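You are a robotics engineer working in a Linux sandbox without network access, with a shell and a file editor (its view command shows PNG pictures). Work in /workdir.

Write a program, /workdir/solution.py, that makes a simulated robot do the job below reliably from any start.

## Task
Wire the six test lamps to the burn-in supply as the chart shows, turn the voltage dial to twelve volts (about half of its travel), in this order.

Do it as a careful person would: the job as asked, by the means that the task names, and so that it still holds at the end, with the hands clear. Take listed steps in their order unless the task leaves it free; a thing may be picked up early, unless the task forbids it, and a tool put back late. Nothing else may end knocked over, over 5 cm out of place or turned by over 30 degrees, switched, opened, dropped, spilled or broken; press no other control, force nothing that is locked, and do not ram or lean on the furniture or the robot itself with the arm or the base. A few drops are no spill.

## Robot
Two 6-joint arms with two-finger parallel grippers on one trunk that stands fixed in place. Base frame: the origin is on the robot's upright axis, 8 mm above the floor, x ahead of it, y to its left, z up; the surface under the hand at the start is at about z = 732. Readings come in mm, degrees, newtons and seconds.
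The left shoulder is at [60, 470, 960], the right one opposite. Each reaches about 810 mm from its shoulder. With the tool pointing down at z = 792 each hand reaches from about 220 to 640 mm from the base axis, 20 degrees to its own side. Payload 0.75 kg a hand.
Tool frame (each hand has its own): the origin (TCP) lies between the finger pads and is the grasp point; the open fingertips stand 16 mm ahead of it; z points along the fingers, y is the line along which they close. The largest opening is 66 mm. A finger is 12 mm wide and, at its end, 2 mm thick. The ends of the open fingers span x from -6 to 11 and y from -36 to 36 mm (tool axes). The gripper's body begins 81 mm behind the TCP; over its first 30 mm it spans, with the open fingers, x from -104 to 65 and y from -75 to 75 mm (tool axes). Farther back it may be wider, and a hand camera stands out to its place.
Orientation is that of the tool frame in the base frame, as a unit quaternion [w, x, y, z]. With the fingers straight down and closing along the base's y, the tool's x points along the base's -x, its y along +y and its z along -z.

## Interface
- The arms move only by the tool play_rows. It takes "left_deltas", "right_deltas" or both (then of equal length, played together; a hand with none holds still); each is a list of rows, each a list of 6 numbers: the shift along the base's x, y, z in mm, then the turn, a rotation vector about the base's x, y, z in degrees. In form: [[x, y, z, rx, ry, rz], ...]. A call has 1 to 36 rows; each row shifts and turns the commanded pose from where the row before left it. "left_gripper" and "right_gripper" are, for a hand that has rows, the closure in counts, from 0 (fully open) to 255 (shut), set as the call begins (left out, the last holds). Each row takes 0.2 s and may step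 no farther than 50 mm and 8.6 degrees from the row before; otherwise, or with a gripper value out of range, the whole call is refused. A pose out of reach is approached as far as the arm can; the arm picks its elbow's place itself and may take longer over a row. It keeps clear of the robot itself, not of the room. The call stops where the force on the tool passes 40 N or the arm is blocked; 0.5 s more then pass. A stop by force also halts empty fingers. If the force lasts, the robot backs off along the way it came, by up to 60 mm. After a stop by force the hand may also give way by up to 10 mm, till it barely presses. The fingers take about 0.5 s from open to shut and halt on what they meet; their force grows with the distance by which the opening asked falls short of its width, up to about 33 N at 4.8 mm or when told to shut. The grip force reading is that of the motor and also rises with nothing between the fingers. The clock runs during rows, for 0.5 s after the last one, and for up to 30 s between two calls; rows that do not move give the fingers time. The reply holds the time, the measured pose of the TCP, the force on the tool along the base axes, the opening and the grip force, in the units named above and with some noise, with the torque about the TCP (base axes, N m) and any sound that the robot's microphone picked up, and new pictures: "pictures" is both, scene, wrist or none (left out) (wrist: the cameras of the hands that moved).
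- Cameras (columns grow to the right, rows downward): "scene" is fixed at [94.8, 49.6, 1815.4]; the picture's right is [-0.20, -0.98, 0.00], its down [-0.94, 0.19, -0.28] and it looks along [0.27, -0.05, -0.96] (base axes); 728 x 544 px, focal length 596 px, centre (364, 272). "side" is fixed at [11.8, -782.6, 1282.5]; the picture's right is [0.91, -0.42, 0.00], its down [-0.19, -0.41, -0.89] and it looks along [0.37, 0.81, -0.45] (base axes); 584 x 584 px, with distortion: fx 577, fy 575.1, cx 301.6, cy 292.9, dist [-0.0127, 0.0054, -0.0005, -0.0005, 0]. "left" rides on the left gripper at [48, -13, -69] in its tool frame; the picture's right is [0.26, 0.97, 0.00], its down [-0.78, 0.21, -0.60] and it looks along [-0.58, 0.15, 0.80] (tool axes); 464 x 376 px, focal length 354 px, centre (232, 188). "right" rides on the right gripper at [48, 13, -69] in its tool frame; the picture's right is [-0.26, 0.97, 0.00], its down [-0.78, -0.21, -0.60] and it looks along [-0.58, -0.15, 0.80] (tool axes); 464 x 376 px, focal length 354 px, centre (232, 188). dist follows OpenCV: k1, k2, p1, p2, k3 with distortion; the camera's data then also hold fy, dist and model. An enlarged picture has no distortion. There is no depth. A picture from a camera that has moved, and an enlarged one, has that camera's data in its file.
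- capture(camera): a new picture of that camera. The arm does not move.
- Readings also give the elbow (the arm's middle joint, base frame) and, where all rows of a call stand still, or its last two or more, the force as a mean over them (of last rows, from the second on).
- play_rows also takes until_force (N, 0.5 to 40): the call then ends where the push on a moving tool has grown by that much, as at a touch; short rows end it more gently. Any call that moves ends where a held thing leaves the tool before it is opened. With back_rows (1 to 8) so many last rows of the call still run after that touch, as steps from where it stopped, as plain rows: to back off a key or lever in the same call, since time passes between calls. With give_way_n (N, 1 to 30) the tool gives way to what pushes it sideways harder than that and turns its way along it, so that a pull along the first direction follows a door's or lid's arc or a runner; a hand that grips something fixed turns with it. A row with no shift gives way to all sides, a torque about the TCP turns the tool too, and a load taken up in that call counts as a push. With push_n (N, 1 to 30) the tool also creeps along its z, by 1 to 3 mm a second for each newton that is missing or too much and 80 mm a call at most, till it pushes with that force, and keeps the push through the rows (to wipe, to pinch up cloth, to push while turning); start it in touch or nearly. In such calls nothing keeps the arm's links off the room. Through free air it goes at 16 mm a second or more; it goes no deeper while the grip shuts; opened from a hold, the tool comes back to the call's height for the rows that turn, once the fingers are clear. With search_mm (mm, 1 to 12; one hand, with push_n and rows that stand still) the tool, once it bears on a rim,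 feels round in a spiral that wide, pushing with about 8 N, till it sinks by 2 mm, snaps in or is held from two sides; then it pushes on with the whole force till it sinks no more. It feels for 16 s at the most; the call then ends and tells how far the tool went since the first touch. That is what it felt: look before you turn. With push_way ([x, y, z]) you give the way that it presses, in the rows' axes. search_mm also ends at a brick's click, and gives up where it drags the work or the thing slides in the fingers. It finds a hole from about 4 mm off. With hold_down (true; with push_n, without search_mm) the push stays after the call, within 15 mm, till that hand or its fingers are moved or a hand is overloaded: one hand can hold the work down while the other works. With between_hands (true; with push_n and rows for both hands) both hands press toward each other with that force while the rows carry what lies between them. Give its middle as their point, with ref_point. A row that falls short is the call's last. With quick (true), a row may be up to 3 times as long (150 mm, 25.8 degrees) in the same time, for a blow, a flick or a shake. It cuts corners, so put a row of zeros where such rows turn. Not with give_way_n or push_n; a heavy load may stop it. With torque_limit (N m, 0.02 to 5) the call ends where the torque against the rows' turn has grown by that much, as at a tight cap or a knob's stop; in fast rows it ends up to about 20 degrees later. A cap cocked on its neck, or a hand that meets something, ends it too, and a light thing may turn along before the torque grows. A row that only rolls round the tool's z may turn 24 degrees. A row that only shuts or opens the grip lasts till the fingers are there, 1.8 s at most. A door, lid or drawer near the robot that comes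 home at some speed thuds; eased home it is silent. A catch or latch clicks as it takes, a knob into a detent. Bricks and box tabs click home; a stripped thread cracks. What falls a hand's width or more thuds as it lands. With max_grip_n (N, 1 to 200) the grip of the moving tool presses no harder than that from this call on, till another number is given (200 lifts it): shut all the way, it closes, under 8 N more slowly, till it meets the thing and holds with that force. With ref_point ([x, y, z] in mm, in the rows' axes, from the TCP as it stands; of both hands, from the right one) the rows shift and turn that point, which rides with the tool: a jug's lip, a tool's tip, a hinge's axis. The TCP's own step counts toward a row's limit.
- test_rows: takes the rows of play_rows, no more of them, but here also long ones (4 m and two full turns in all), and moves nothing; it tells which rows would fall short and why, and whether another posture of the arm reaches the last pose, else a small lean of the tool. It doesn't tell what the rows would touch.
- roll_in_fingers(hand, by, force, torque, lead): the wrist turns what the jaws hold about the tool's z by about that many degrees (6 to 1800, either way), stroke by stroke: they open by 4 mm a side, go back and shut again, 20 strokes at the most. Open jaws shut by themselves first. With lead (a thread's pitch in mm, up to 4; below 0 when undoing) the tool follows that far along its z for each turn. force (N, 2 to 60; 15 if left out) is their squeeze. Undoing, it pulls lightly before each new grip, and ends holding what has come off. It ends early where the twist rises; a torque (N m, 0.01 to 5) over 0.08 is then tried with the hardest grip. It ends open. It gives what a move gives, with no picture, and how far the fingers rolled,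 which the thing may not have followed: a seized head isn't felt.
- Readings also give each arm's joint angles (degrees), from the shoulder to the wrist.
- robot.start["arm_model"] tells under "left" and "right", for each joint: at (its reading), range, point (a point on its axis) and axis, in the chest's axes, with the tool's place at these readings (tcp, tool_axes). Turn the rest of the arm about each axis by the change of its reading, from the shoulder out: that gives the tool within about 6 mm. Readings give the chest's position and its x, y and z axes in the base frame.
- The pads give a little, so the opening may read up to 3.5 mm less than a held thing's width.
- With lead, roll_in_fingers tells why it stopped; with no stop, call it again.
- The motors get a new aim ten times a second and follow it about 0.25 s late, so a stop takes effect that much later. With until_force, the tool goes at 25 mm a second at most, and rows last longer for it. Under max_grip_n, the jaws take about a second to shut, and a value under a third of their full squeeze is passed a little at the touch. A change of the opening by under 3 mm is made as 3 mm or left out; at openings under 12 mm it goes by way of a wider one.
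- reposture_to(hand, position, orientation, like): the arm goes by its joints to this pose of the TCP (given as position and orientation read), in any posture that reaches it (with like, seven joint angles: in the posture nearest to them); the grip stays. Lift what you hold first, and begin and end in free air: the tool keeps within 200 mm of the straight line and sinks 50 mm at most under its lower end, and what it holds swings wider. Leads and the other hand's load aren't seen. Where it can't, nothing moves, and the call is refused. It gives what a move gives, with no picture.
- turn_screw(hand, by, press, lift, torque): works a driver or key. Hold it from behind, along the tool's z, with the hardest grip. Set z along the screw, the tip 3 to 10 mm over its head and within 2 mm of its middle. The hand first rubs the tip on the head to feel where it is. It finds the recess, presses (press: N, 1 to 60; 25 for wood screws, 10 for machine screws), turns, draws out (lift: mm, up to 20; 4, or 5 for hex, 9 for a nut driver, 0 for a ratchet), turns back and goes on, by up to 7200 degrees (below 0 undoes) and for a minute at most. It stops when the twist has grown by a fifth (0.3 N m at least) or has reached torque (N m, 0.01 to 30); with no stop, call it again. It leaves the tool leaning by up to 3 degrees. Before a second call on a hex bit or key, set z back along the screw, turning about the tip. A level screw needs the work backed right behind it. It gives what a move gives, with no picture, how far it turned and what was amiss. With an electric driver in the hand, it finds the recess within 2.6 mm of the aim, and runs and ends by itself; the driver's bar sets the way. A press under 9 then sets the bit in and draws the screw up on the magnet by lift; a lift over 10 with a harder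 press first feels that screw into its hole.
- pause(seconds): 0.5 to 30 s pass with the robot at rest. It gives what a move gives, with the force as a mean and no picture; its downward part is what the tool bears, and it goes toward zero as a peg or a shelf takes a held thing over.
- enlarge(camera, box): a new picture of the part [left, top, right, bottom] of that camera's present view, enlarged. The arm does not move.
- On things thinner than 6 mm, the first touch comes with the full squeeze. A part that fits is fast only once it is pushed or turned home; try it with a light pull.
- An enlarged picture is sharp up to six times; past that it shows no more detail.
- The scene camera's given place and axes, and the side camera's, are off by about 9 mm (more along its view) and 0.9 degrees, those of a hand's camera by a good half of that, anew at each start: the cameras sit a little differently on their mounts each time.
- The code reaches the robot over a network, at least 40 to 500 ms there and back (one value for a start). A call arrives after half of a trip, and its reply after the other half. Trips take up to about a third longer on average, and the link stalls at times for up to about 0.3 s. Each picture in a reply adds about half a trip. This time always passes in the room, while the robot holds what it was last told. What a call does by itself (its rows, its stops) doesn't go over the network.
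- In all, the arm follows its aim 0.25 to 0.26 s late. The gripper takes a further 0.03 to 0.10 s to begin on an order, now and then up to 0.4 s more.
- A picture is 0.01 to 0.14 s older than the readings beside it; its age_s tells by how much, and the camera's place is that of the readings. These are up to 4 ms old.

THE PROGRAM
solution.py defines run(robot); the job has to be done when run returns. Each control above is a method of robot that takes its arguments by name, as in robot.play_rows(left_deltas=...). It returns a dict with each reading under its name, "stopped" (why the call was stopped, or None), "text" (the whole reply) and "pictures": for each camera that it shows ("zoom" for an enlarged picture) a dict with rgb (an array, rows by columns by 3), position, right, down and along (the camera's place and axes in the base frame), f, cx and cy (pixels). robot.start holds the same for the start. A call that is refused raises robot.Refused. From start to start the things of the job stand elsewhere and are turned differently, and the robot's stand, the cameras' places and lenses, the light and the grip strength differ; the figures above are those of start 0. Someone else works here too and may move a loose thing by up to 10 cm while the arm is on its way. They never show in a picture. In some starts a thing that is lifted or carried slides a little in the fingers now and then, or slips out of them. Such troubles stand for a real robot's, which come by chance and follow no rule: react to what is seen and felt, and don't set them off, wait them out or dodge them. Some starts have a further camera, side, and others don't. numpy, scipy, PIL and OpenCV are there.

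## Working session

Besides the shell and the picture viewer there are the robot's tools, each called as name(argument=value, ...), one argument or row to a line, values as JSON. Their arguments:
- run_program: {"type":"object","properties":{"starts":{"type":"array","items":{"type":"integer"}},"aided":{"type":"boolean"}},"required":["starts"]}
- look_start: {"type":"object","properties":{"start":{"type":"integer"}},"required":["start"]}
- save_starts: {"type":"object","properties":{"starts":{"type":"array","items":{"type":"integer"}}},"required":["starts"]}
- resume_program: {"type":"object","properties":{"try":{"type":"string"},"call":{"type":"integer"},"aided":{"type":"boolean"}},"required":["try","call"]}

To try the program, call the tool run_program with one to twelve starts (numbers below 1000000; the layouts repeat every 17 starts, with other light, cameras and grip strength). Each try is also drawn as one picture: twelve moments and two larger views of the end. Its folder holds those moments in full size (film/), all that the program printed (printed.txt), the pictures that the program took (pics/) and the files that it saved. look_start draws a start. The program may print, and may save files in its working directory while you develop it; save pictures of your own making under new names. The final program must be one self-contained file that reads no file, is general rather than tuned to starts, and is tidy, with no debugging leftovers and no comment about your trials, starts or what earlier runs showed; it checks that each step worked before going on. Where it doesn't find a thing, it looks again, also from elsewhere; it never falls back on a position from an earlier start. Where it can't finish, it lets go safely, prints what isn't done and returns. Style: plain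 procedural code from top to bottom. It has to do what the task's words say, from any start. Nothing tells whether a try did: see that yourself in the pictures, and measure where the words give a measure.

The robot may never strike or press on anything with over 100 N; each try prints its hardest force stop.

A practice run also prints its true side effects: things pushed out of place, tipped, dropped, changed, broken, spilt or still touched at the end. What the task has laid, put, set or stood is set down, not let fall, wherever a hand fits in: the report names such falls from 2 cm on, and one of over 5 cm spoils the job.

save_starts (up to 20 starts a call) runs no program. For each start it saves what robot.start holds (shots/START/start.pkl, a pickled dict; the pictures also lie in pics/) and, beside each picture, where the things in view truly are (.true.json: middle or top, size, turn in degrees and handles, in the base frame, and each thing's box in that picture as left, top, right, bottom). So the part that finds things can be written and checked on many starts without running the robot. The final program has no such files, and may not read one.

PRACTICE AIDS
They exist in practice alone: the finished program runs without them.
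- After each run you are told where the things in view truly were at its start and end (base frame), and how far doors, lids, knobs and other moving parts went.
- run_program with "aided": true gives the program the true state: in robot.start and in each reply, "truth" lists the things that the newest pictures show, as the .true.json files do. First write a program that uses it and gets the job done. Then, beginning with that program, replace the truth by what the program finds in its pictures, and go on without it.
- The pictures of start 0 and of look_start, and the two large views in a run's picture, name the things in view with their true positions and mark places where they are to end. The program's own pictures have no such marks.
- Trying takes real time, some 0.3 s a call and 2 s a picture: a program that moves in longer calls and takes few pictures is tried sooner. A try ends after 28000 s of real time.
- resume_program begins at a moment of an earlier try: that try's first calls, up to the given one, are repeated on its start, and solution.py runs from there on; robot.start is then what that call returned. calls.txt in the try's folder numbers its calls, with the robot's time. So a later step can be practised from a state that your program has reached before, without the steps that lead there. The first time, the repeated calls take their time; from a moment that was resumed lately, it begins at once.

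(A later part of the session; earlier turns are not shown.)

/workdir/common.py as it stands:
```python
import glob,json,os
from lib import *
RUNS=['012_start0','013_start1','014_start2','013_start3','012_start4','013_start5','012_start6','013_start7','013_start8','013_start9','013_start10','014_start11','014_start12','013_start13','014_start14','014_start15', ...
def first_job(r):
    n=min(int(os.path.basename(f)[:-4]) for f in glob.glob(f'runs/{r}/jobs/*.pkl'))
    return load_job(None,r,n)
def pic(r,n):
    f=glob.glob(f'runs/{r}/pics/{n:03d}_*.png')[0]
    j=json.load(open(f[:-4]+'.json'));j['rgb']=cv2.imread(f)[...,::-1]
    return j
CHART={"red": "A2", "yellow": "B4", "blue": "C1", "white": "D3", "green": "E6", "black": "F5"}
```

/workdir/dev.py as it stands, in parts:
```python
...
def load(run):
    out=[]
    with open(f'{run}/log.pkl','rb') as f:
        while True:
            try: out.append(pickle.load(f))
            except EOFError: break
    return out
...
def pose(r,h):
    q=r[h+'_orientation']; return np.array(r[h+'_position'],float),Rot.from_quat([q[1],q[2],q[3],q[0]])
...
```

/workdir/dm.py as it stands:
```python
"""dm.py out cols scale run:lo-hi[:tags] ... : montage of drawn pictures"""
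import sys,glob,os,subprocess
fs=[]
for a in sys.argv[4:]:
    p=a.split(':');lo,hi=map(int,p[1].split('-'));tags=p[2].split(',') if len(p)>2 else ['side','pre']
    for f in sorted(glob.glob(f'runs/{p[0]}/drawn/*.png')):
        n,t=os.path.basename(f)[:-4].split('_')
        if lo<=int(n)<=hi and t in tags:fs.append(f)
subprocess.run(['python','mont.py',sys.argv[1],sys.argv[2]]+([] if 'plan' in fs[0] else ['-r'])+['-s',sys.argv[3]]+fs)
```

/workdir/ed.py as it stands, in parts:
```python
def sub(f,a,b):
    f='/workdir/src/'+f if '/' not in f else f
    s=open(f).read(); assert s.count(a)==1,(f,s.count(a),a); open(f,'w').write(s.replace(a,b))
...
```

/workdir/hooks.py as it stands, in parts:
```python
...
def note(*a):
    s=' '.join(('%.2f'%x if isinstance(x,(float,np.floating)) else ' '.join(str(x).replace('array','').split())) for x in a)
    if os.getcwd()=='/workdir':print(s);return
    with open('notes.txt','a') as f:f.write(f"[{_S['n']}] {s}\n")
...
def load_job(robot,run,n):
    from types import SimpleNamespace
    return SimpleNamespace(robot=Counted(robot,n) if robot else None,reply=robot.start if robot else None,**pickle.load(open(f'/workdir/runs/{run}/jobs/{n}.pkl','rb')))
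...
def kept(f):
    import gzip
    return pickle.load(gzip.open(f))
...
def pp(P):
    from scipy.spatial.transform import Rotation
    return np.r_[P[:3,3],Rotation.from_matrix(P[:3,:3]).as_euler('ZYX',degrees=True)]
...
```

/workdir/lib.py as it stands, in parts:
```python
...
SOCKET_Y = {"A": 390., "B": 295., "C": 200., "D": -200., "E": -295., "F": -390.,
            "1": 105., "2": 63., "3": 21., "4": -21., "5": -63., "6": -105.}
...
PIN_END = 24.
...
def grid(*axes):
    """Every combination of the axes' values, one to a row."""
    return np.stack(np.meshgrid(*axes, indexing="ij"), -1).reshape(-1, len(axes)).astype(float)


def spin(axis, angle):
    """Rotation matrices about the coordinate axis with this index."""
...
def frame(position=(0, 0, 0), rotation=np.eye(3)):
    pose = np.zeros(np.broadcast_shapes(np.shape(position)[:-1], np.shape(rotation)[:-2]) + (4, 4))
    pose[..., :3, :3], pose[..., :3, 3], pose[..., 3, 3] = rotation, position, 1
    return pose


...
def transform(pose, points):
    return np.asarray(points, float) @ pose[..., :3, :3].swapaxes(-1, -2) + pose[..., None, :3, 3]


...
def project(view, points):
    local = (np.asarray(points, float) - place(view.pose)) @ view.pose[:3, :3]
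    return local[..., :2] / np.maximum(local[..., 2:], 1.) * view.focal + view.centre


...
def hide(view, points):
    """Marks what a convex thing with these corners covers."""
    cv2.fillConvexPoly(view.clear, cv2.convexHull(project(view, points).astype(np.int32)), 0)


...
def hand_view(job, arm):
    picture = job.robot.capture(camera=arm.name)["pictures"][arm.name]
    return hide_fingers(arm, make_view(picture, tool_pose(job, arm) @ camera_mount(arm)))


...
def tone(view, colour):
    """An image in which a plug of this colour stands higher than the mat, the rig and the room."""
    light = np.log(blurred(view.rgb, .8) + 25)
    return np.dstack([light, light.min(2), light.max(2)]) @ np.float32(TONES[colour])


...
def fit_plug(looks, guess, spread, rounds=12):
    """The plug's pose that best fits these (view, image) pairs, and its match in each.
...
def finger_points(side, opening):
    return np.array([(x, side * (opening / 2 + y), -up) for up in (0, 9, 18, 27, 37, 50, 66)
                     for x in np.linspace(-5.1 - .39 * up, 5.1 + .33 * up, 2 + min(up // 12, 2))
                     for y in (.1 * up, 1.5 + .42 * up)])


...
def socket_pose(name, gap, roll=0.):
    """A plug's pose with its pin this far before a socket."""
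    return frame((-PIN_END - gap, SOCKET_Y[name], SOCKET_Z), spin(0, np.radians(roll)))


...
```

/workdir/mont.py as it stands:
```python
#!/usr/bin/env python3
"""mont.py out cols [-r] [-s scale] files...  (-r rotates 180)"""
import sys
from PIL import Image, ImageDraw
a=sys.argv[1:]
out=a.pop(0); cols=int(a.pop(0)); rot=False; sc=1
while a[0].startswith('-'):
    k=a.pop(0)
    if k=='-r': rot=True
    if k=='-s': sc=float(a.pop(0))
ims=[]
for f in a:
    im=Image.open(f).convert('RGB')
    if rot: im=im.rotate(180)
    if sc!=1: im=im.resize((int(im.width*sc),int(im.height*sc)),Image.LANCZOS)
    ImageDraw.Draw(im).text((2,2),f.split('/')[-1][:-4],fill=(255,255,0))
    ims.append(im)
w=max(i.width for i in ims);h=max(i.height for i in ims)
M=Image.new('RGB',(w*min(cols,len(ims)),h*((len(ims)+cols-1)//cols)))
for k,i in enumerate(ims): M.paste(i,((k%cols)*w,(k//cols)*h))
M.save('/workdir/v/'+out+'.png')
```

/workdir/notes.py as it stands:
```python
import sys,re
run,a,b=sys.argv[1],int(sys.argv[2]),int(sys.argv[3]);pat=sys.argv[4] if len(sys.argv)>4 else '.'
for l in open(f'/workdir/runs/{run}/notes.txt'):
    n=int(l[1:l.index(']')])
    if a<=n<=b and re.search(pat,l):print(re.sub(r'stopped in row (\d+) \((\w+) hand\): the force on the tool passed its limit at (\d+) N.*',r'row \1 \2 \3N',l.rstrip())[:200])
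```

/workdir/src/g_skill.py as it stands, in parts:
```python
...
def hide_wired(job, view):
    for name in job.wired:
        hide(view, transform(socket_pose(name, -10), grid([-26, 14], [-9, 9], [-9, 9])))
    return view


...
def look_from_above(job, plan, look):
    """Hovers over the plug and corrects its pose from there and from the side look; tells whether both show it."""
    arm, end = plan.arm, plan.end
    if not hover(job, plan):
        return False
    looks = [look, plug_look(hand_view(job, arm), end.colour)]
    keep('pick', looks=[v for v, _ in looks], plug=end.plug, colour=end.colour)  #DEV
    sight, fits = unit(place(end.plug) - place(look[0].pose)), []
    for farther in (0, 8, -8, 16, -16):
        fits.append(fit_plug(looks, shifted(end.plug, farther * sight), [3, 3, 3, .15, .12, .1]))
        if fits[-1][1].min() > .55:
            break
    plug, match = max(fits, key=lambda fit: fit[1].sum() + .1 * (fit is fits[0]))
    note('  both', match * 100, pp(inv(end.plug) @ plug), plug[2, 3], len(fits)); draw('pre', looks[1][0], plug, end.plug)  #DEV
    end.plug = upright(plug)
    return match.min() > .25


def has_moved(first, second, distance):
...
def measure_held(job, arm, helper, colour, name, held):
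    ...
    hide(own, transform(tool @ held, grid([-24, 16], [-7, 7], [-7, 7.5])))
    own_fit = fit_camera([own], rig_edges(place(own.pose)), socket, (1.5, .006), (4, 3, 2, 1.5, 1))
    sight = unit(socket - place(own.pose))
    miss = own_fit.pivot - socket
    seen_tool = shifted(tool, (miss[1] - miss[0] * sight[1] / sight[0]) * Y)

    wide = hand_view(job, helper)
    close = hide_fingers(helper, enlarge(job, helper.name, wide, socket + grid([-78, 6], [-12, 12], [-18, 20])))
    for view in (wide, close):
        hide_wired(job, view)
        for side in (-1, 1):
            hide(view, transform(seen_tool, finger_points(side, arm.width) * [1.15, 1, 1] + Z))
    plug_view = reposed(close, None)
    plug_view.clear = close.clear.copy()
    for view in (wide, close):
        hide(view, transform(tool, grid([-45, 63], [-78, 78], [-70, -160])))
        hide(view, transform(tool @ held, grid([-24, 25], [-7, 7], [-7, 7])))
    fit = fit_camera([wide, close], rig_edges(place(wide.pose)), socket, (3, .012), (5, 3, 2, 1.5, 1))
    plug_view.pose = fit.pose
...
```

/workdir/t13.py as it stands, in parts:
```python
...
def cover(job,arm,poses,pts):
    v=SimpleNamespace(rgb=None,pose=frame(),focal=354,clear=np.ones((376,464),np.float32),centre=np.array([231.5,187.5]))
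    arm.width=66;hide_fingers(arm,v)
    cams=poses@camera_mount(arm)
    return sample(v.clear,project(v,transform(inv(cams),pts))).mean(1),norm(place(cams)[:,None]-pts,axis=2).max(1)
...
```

```bash
cd /workdir && grep -n "hide_wired" src/*.py hooks.py t15.py | cut -c1-150; cat > t37.py <<'EOF'
from common import *
import sys
rows=pickle.load(open('held.pkl','rb'))
np.set_printoptions(precision=2,suppress=True,linewidth=200)
for col in sys.argv[1:]:
    a=[]
    for f,c,o,d in rows:
        if c!=col or f<'018':continue
        k=kept('runs/'+f);v=k['close'];base=k['seen']@k['held'];r=f.split('/')[0];n=int(f[-13:-9])
        m=max(x for x in (int(os.path.basename(g)[:-4]) for g in glob.glob(f'runs/{r}/jobs/*.pkl')) if x<=n)
        wired=load_job(None,r,m).wired;y=SOCKET_Y[k['name']]
        v.clear=np.ones_like(v.clear)
        for s in(-1,1):hide(v,transform(k['seen'],finger_points(s,11.9)*[1.15,1,1]+Z))
        for w in wired:
            if (SOCKET_Y[w]-y)*(v.pose[1,3]-y)>0:hide(v,transform(socket_pose(w,-10),grid([-26,14],[-9,9],[-9,9])))
        p,m=fit_plug([(v,tone(v,c))],base,[3,0,2.5,0,.12,0]);d=pp(inv(base)@p);pin=(inv(base)@p@frame(PIN_END*X))[2,3]
        a.append([m[0],m[0]-o[0],d[0]-o[1],pin-o[4],pin,o[4]])
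        if abs(pin-o[4])>.7 or m[0]<.65:print(f[:11],f[-13:-9],c,np.array(o[:5]),np.array([m[0],d[0],d[2],d[4],pin]))
    print(col,*np.percentile(a,[0,5,50,95],0).T)
EOF
python t37.py white yellow red > o1.txt & python t37.py black green blue > o2.txt; wait; cat o1.txt o2.txt
```

```text
src/g_skill.py:11:def hide_wired(job, view):
src/g_skill.py:108:    pixels = [project(hide_wired(job, view), points) for view in views]
src/g_skill.py:159:    fit = track_rig([hide_wired(job, view) for view in views], pivot)
src/g_skill.py:360:    own = hide_wired(job, hand_view(job, arm))
src/g_skill.py:370:        hide_wired(job, view)
024_start81 0441 white [ 0.45  5.61  2.12 -3.92  3.76] [ 0.69  0.97  1.48 -0.74  1.79]
024_start81 0494 white [ 0.5   2.31  2.83 -2.02  3.68] [ 0.75 -0.89  2.55  1.14  2.08]
018_start65 0434 white [ 0.79 -0.58  2.61 -3.6   4.12] [ 0.85 -0.57  1.74  0.38  1.58]
018_start66 0852 white [ 0.62 -0.15 -0.43 -0.63 -0.17] [ 0.62 -0.15 -0.43 -0.62 -0.17]
white [0.62 0.75 0.88 0.97] [-0.1  -0.03  0.    0.06] [-4.64 -0.16  0.    0.14] [-2.53 -0.35 -0.01  0.09] [-1.57 -1.26 -0.26  1.84] [-1.57 -1.24 -0.19  2.25]
024_start68 0406 yellow [ 1.    0.23  0.26 -0.63  0.53] [ 0.99  0.11  0.11  0.78 -0.21]
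024_start83 0363 yellow [ 0.99 -0.18 -0.54 -0.94 -0.14] [ 0.99 -0.17 -0.77  0.2  -0.85]
yellow [0.66 0.97 0.99 1.  ] [-0.2  -0.   -0.    0.01] [-0.29 -0.11  0.    0.17] [-0.74 -0.42 -0.    0.1 ] [-8.3  -0.85 -0.02  1.37] [-7.71 -0.82  0.02  1.38]
018_start53 0372 red [  0.82  -1.7   -4.21 -14.79   1.92] [  0.76  -2.22  -2.65 -20.26   5.67]
red [0.76 0.94 0.97 0.99] [-0.06 -0.01  0.    0.01] [-0.6  -0.16 -0.    0.06] [-0.64 -0.52 -0.03  0.12] [-1.35 -0.35  0.41  2.46] [-1.35 -0.22  0.43  2.42]
024_start76 0350 black [ 0.66 -0.75 -0.02  0.41 -0.19] [ 0.65  0.22  0.14 -1.59  0.8 ]
024_start82 0492 black [0.7  0.04 2.6  2.21 1.68] [0.6  0.01 2.43 2.78 1.26]
024_start82 0522 black [ 0.71  0.72  0.13  5.06 -1.98] [ 0.67 -6.84  0.76 17.2  -6.34]
024_start82 0547 black [ 0.61 -0.53 -0.   -1.86  0.77] [ 0.56 -0.71 -0.02 -1.54  0.62]
024_start82 0635 black [ 0.73 -0.36  1.38  1.22  0.87] [ 0.65 -0.52  1.18  2.13  0.29]
024_start84 0325 black [ 0.95  0.29  0.3  -0.84  0.66] [ 0.68  0.82  0.55 -1.92  1.36]
025_start75 0348 black [ 0.98  1.31  1.57 -2.32  2.55] [ 0.85  0.58  1.49 -0.34  1.63]
025_start89 0348 black [ 0.82  0.81  0.16 -0.31  0.29] [ 0.93  0.49 -0.12  0.93 -0.51]
027_start10 0288 black [ 0.99 -0.5   0.35 -0.    0.35] [ 0.79 -0.73  0.09  1.4  -0.5 ]
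027_start93 0465 black [ 0.49 -0.73  1.66 -3.85  3.27] [ 0.59 -1.1   1.69 -6.58  4.44]
027_start98 0335 black [ 0.97  2.09  0.46 -1.48  1.08] [0.92 1.5  0.28 0.06 0.26]
018_start54 0363 black [ 0.98  0.3   1.45 -0.8   1.78] [ 0.74 -0.46  1.12  0.79  0.79]
018_start56 0453 black [ 0.88  0.54  2.67 -2.6   3.76] [ 0.86  0.18  2.93 -4.07  4.63]
018_start57 0278 black [ 0.98  1.74  1.47 -0.18  1.55] [0.71 1.95 0.96 1.49 0.34]
018_start64 0462 black [ 0.98  0.15  2.08 -2.03  2.93] [ 0.85 -0.29  1.93 -0.24  2.03]
black [0.56 0.66 0.89 0.97] [-0.32 -0.23 -0.    0.13] [-7.57 -0.5   0.    0.67] [-4.35 -0.85 -0.01  0.59] [-6.34 -0.91  0.8   2.89] [-3.23 -0.95  0.9   3.02]
green [0.81 0.84 0.88 0.93] [-0.14 -0.05 -0.    0.03] [-0.16 -0.07  0.01  0.13] [-0.37 -0.13 -0.    0.18] [-1.99 -0.83  0.4   2.92] [-2.09 -0.8   0.43  2.92]
blue [0.76 0.79 0.85 0.89] [-0.09 -0.05 -0.    0.04] [-0.22 -0.11  0.    0.12] [-0.62 -0.13  0.    0.1 ] [-1.22 -0.89  0.64  3.34] [-1.21 -0.89  0.64  3.35]
```

```bash
cd /workdir && python dm.py a 3 1 024_start84:325-325:obs 018_start57:278-278:obs 027_start93:465-465:obs; python notes.py 027_start93 465 490 | cut -c1-150
```

```text
[465] own 68 68 [-0.1 -0.1 0.6] obs 299 308 [ 0.1 -0.5 -0.1] plug [49.4] [-0.7 -0.2 1.7 0. -3.9 -0. ]
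[470] pin [-0.3 0.2 0.3 0.1 -0.1 -0.3] [ -7. -14. 4.] 0.00
[471] pin [ 0.9 0.6 -0.5 -0.1 -0.1 0.1] [ -8. -14. 4.] 0.00
[472] pin [ 2. 0.4 -1.6 0.2 0.4 0.1] [-8. -6. 5.] 2.31
[473] pin [ 2. 0.6 -1.5 0.4 0.4 0.1] [-10. -7. 4.] 4.82
[474] pin [ 3.8 -0.2 -0.5 -0.2 0.2 0.2] [-13. -14. 2.] 6.00
[475] pin [ 4.5 -0.2 -0.8 -0.1 0.2 -0. ] [-14. -14. 4.] 6.00
[476] pin [ 5.3 0.1 -0.6 0.4 0. -0.4] [-11. -0. 3.] 9.22
[477] pin [ 8.2 -0.1 -0.7 0.1 -0.3 0.3] [-14. -2. 2.] 12.34
[478] pin [ 9.4 -0.1 -0.6 -0. -0.2 0.4] [-19. -12. 2.] 12.34 snap
[486] survey 165 missing 0 3
[486] ranks red2:0/500
[486] PLAN red 2 left [-67.5 22.8 6.5 46.1] tilt 20.00 [-3.7 0. -3.6] roll 0 None
[488] rig left 82 82 [ 0.9 -0. -1.1] [1.2 0.6 1.1]
[488] side [85.1 83. 84.2 76.5 2.1] [-0.2 0.2 0. 1.4 0. 0. ]
[490] both [85. 91.6] [0.1 0.4 0.4 0.2 0.1 7.9] 6.91 1
```

View /workdir/v/a.png

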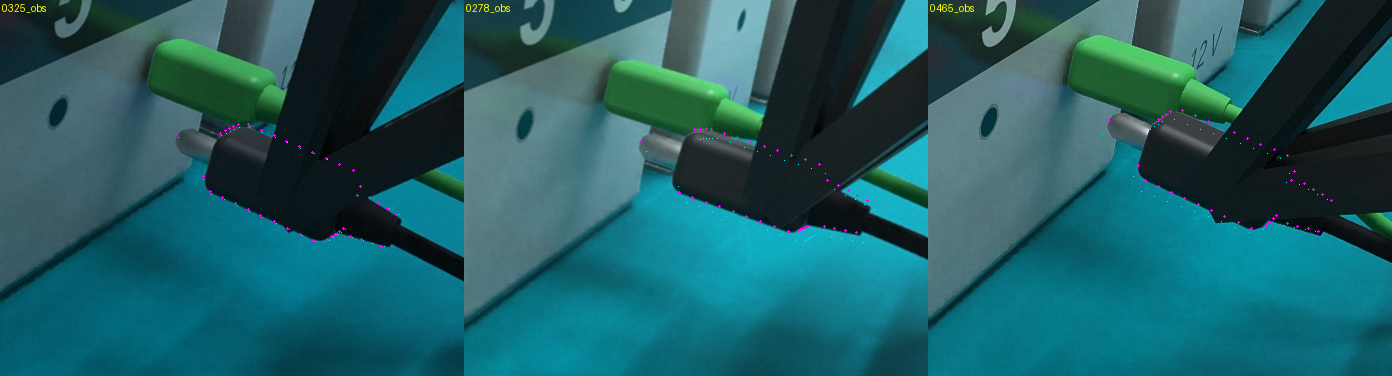

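```bash
cd /workdir && cat > e.py <<'EOF'
from ed import *
g='g_skill.py'
sub(g,'''def hide_wired(job, view):
    for name in job.wired:
''','''def hide_plugs(view, names):
    """Marks what the plugs in these sockets cover."""
    for name in names:
''')
sub(g,'project(hide_wired(job, view), points)','project(hide_plugs(view, job.wired), points)')
sub(g,'[hide_wired(job, view) for view in views]','[hide_plugs(view, job.wired) for view in views]')
sub(g,'hide_wired(job, hand_view(job, arm))','hide_plugs(hand_view(job, arm), job.wired)')
sub(g,'''        hide_wired(job, view)
''','''        hide_plugs(view, [nearer for nearer in job.wired if helper.side * (SOCKET_Y[nearer] - socket[1]) > 0])
''')
sub(g,'''    for view in (wide, close):
        hide(view, transform(tool, grid(''','''    for view in (wide, close):
        hide_plugs(view, job.wired)
        hide(view, transform(tool, grid(''')
sub(g,'''    plug, match = max(fits, key=lambda fit: fit[1].sum() + .1 * (fit is fits[0]))
''','''    plug, match = max(fits, key=lambda fit: fit[1].sum() + .1 * (fit is fits[0]))
    back_to_front = fit_plug(looks, plug @ frame(rotation=spin(2, np.pi)), [3, 1, 1, .05, .05, .05], rounds=5)
    if back_to_front[1].sum() > match.sum() + .03:
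        note('  FLIPPED', match, back_to_front[1])  #DEV
        plug, match = back_to_front
''')
EOF
python e.py; python build.py empty.py; grep -l hide_wired *.py; python notes.py 027_start98 319 332 | cut -c1-150; python dm.py a 3 1 027_start98:319-330:side,pre
```

```text
e.py
e7.py
[319] weak white 0.69 [-156.6 -526.7 6.5 -89.4]
[319] survey 126 missing 0 3
[319] ranks black5:30/423
[319] PLAN black 5 right [-58.3 -45.9 6.5 80.6] tilt 45.00 [-3.3 0. -1.7] roll -14 None
[321] rig right 140 140 [ 0.7 -0.3 -1.3] [0.9 0.4 1. ]
[321] side [62.7 66.9 57.9 4.7 7.7] [ -0.6 2.5 1.2 -3. 6.3 -26.4]
[323] both [67.7 70.9] [ 0.6 -1.9 -2. 4.3 -2.8 -13.3] 5.66 1
[326] STOPPED row 3 right 40N
[328] STOPPED row 2 right 40N
[328] at [ 0.3 -1.5 2.6 0.2 0.6 -0.4] 21.90
[329] width 12.00
[330] insert 7.80 8 60.70 [-82.4 80.9 117.4]
```

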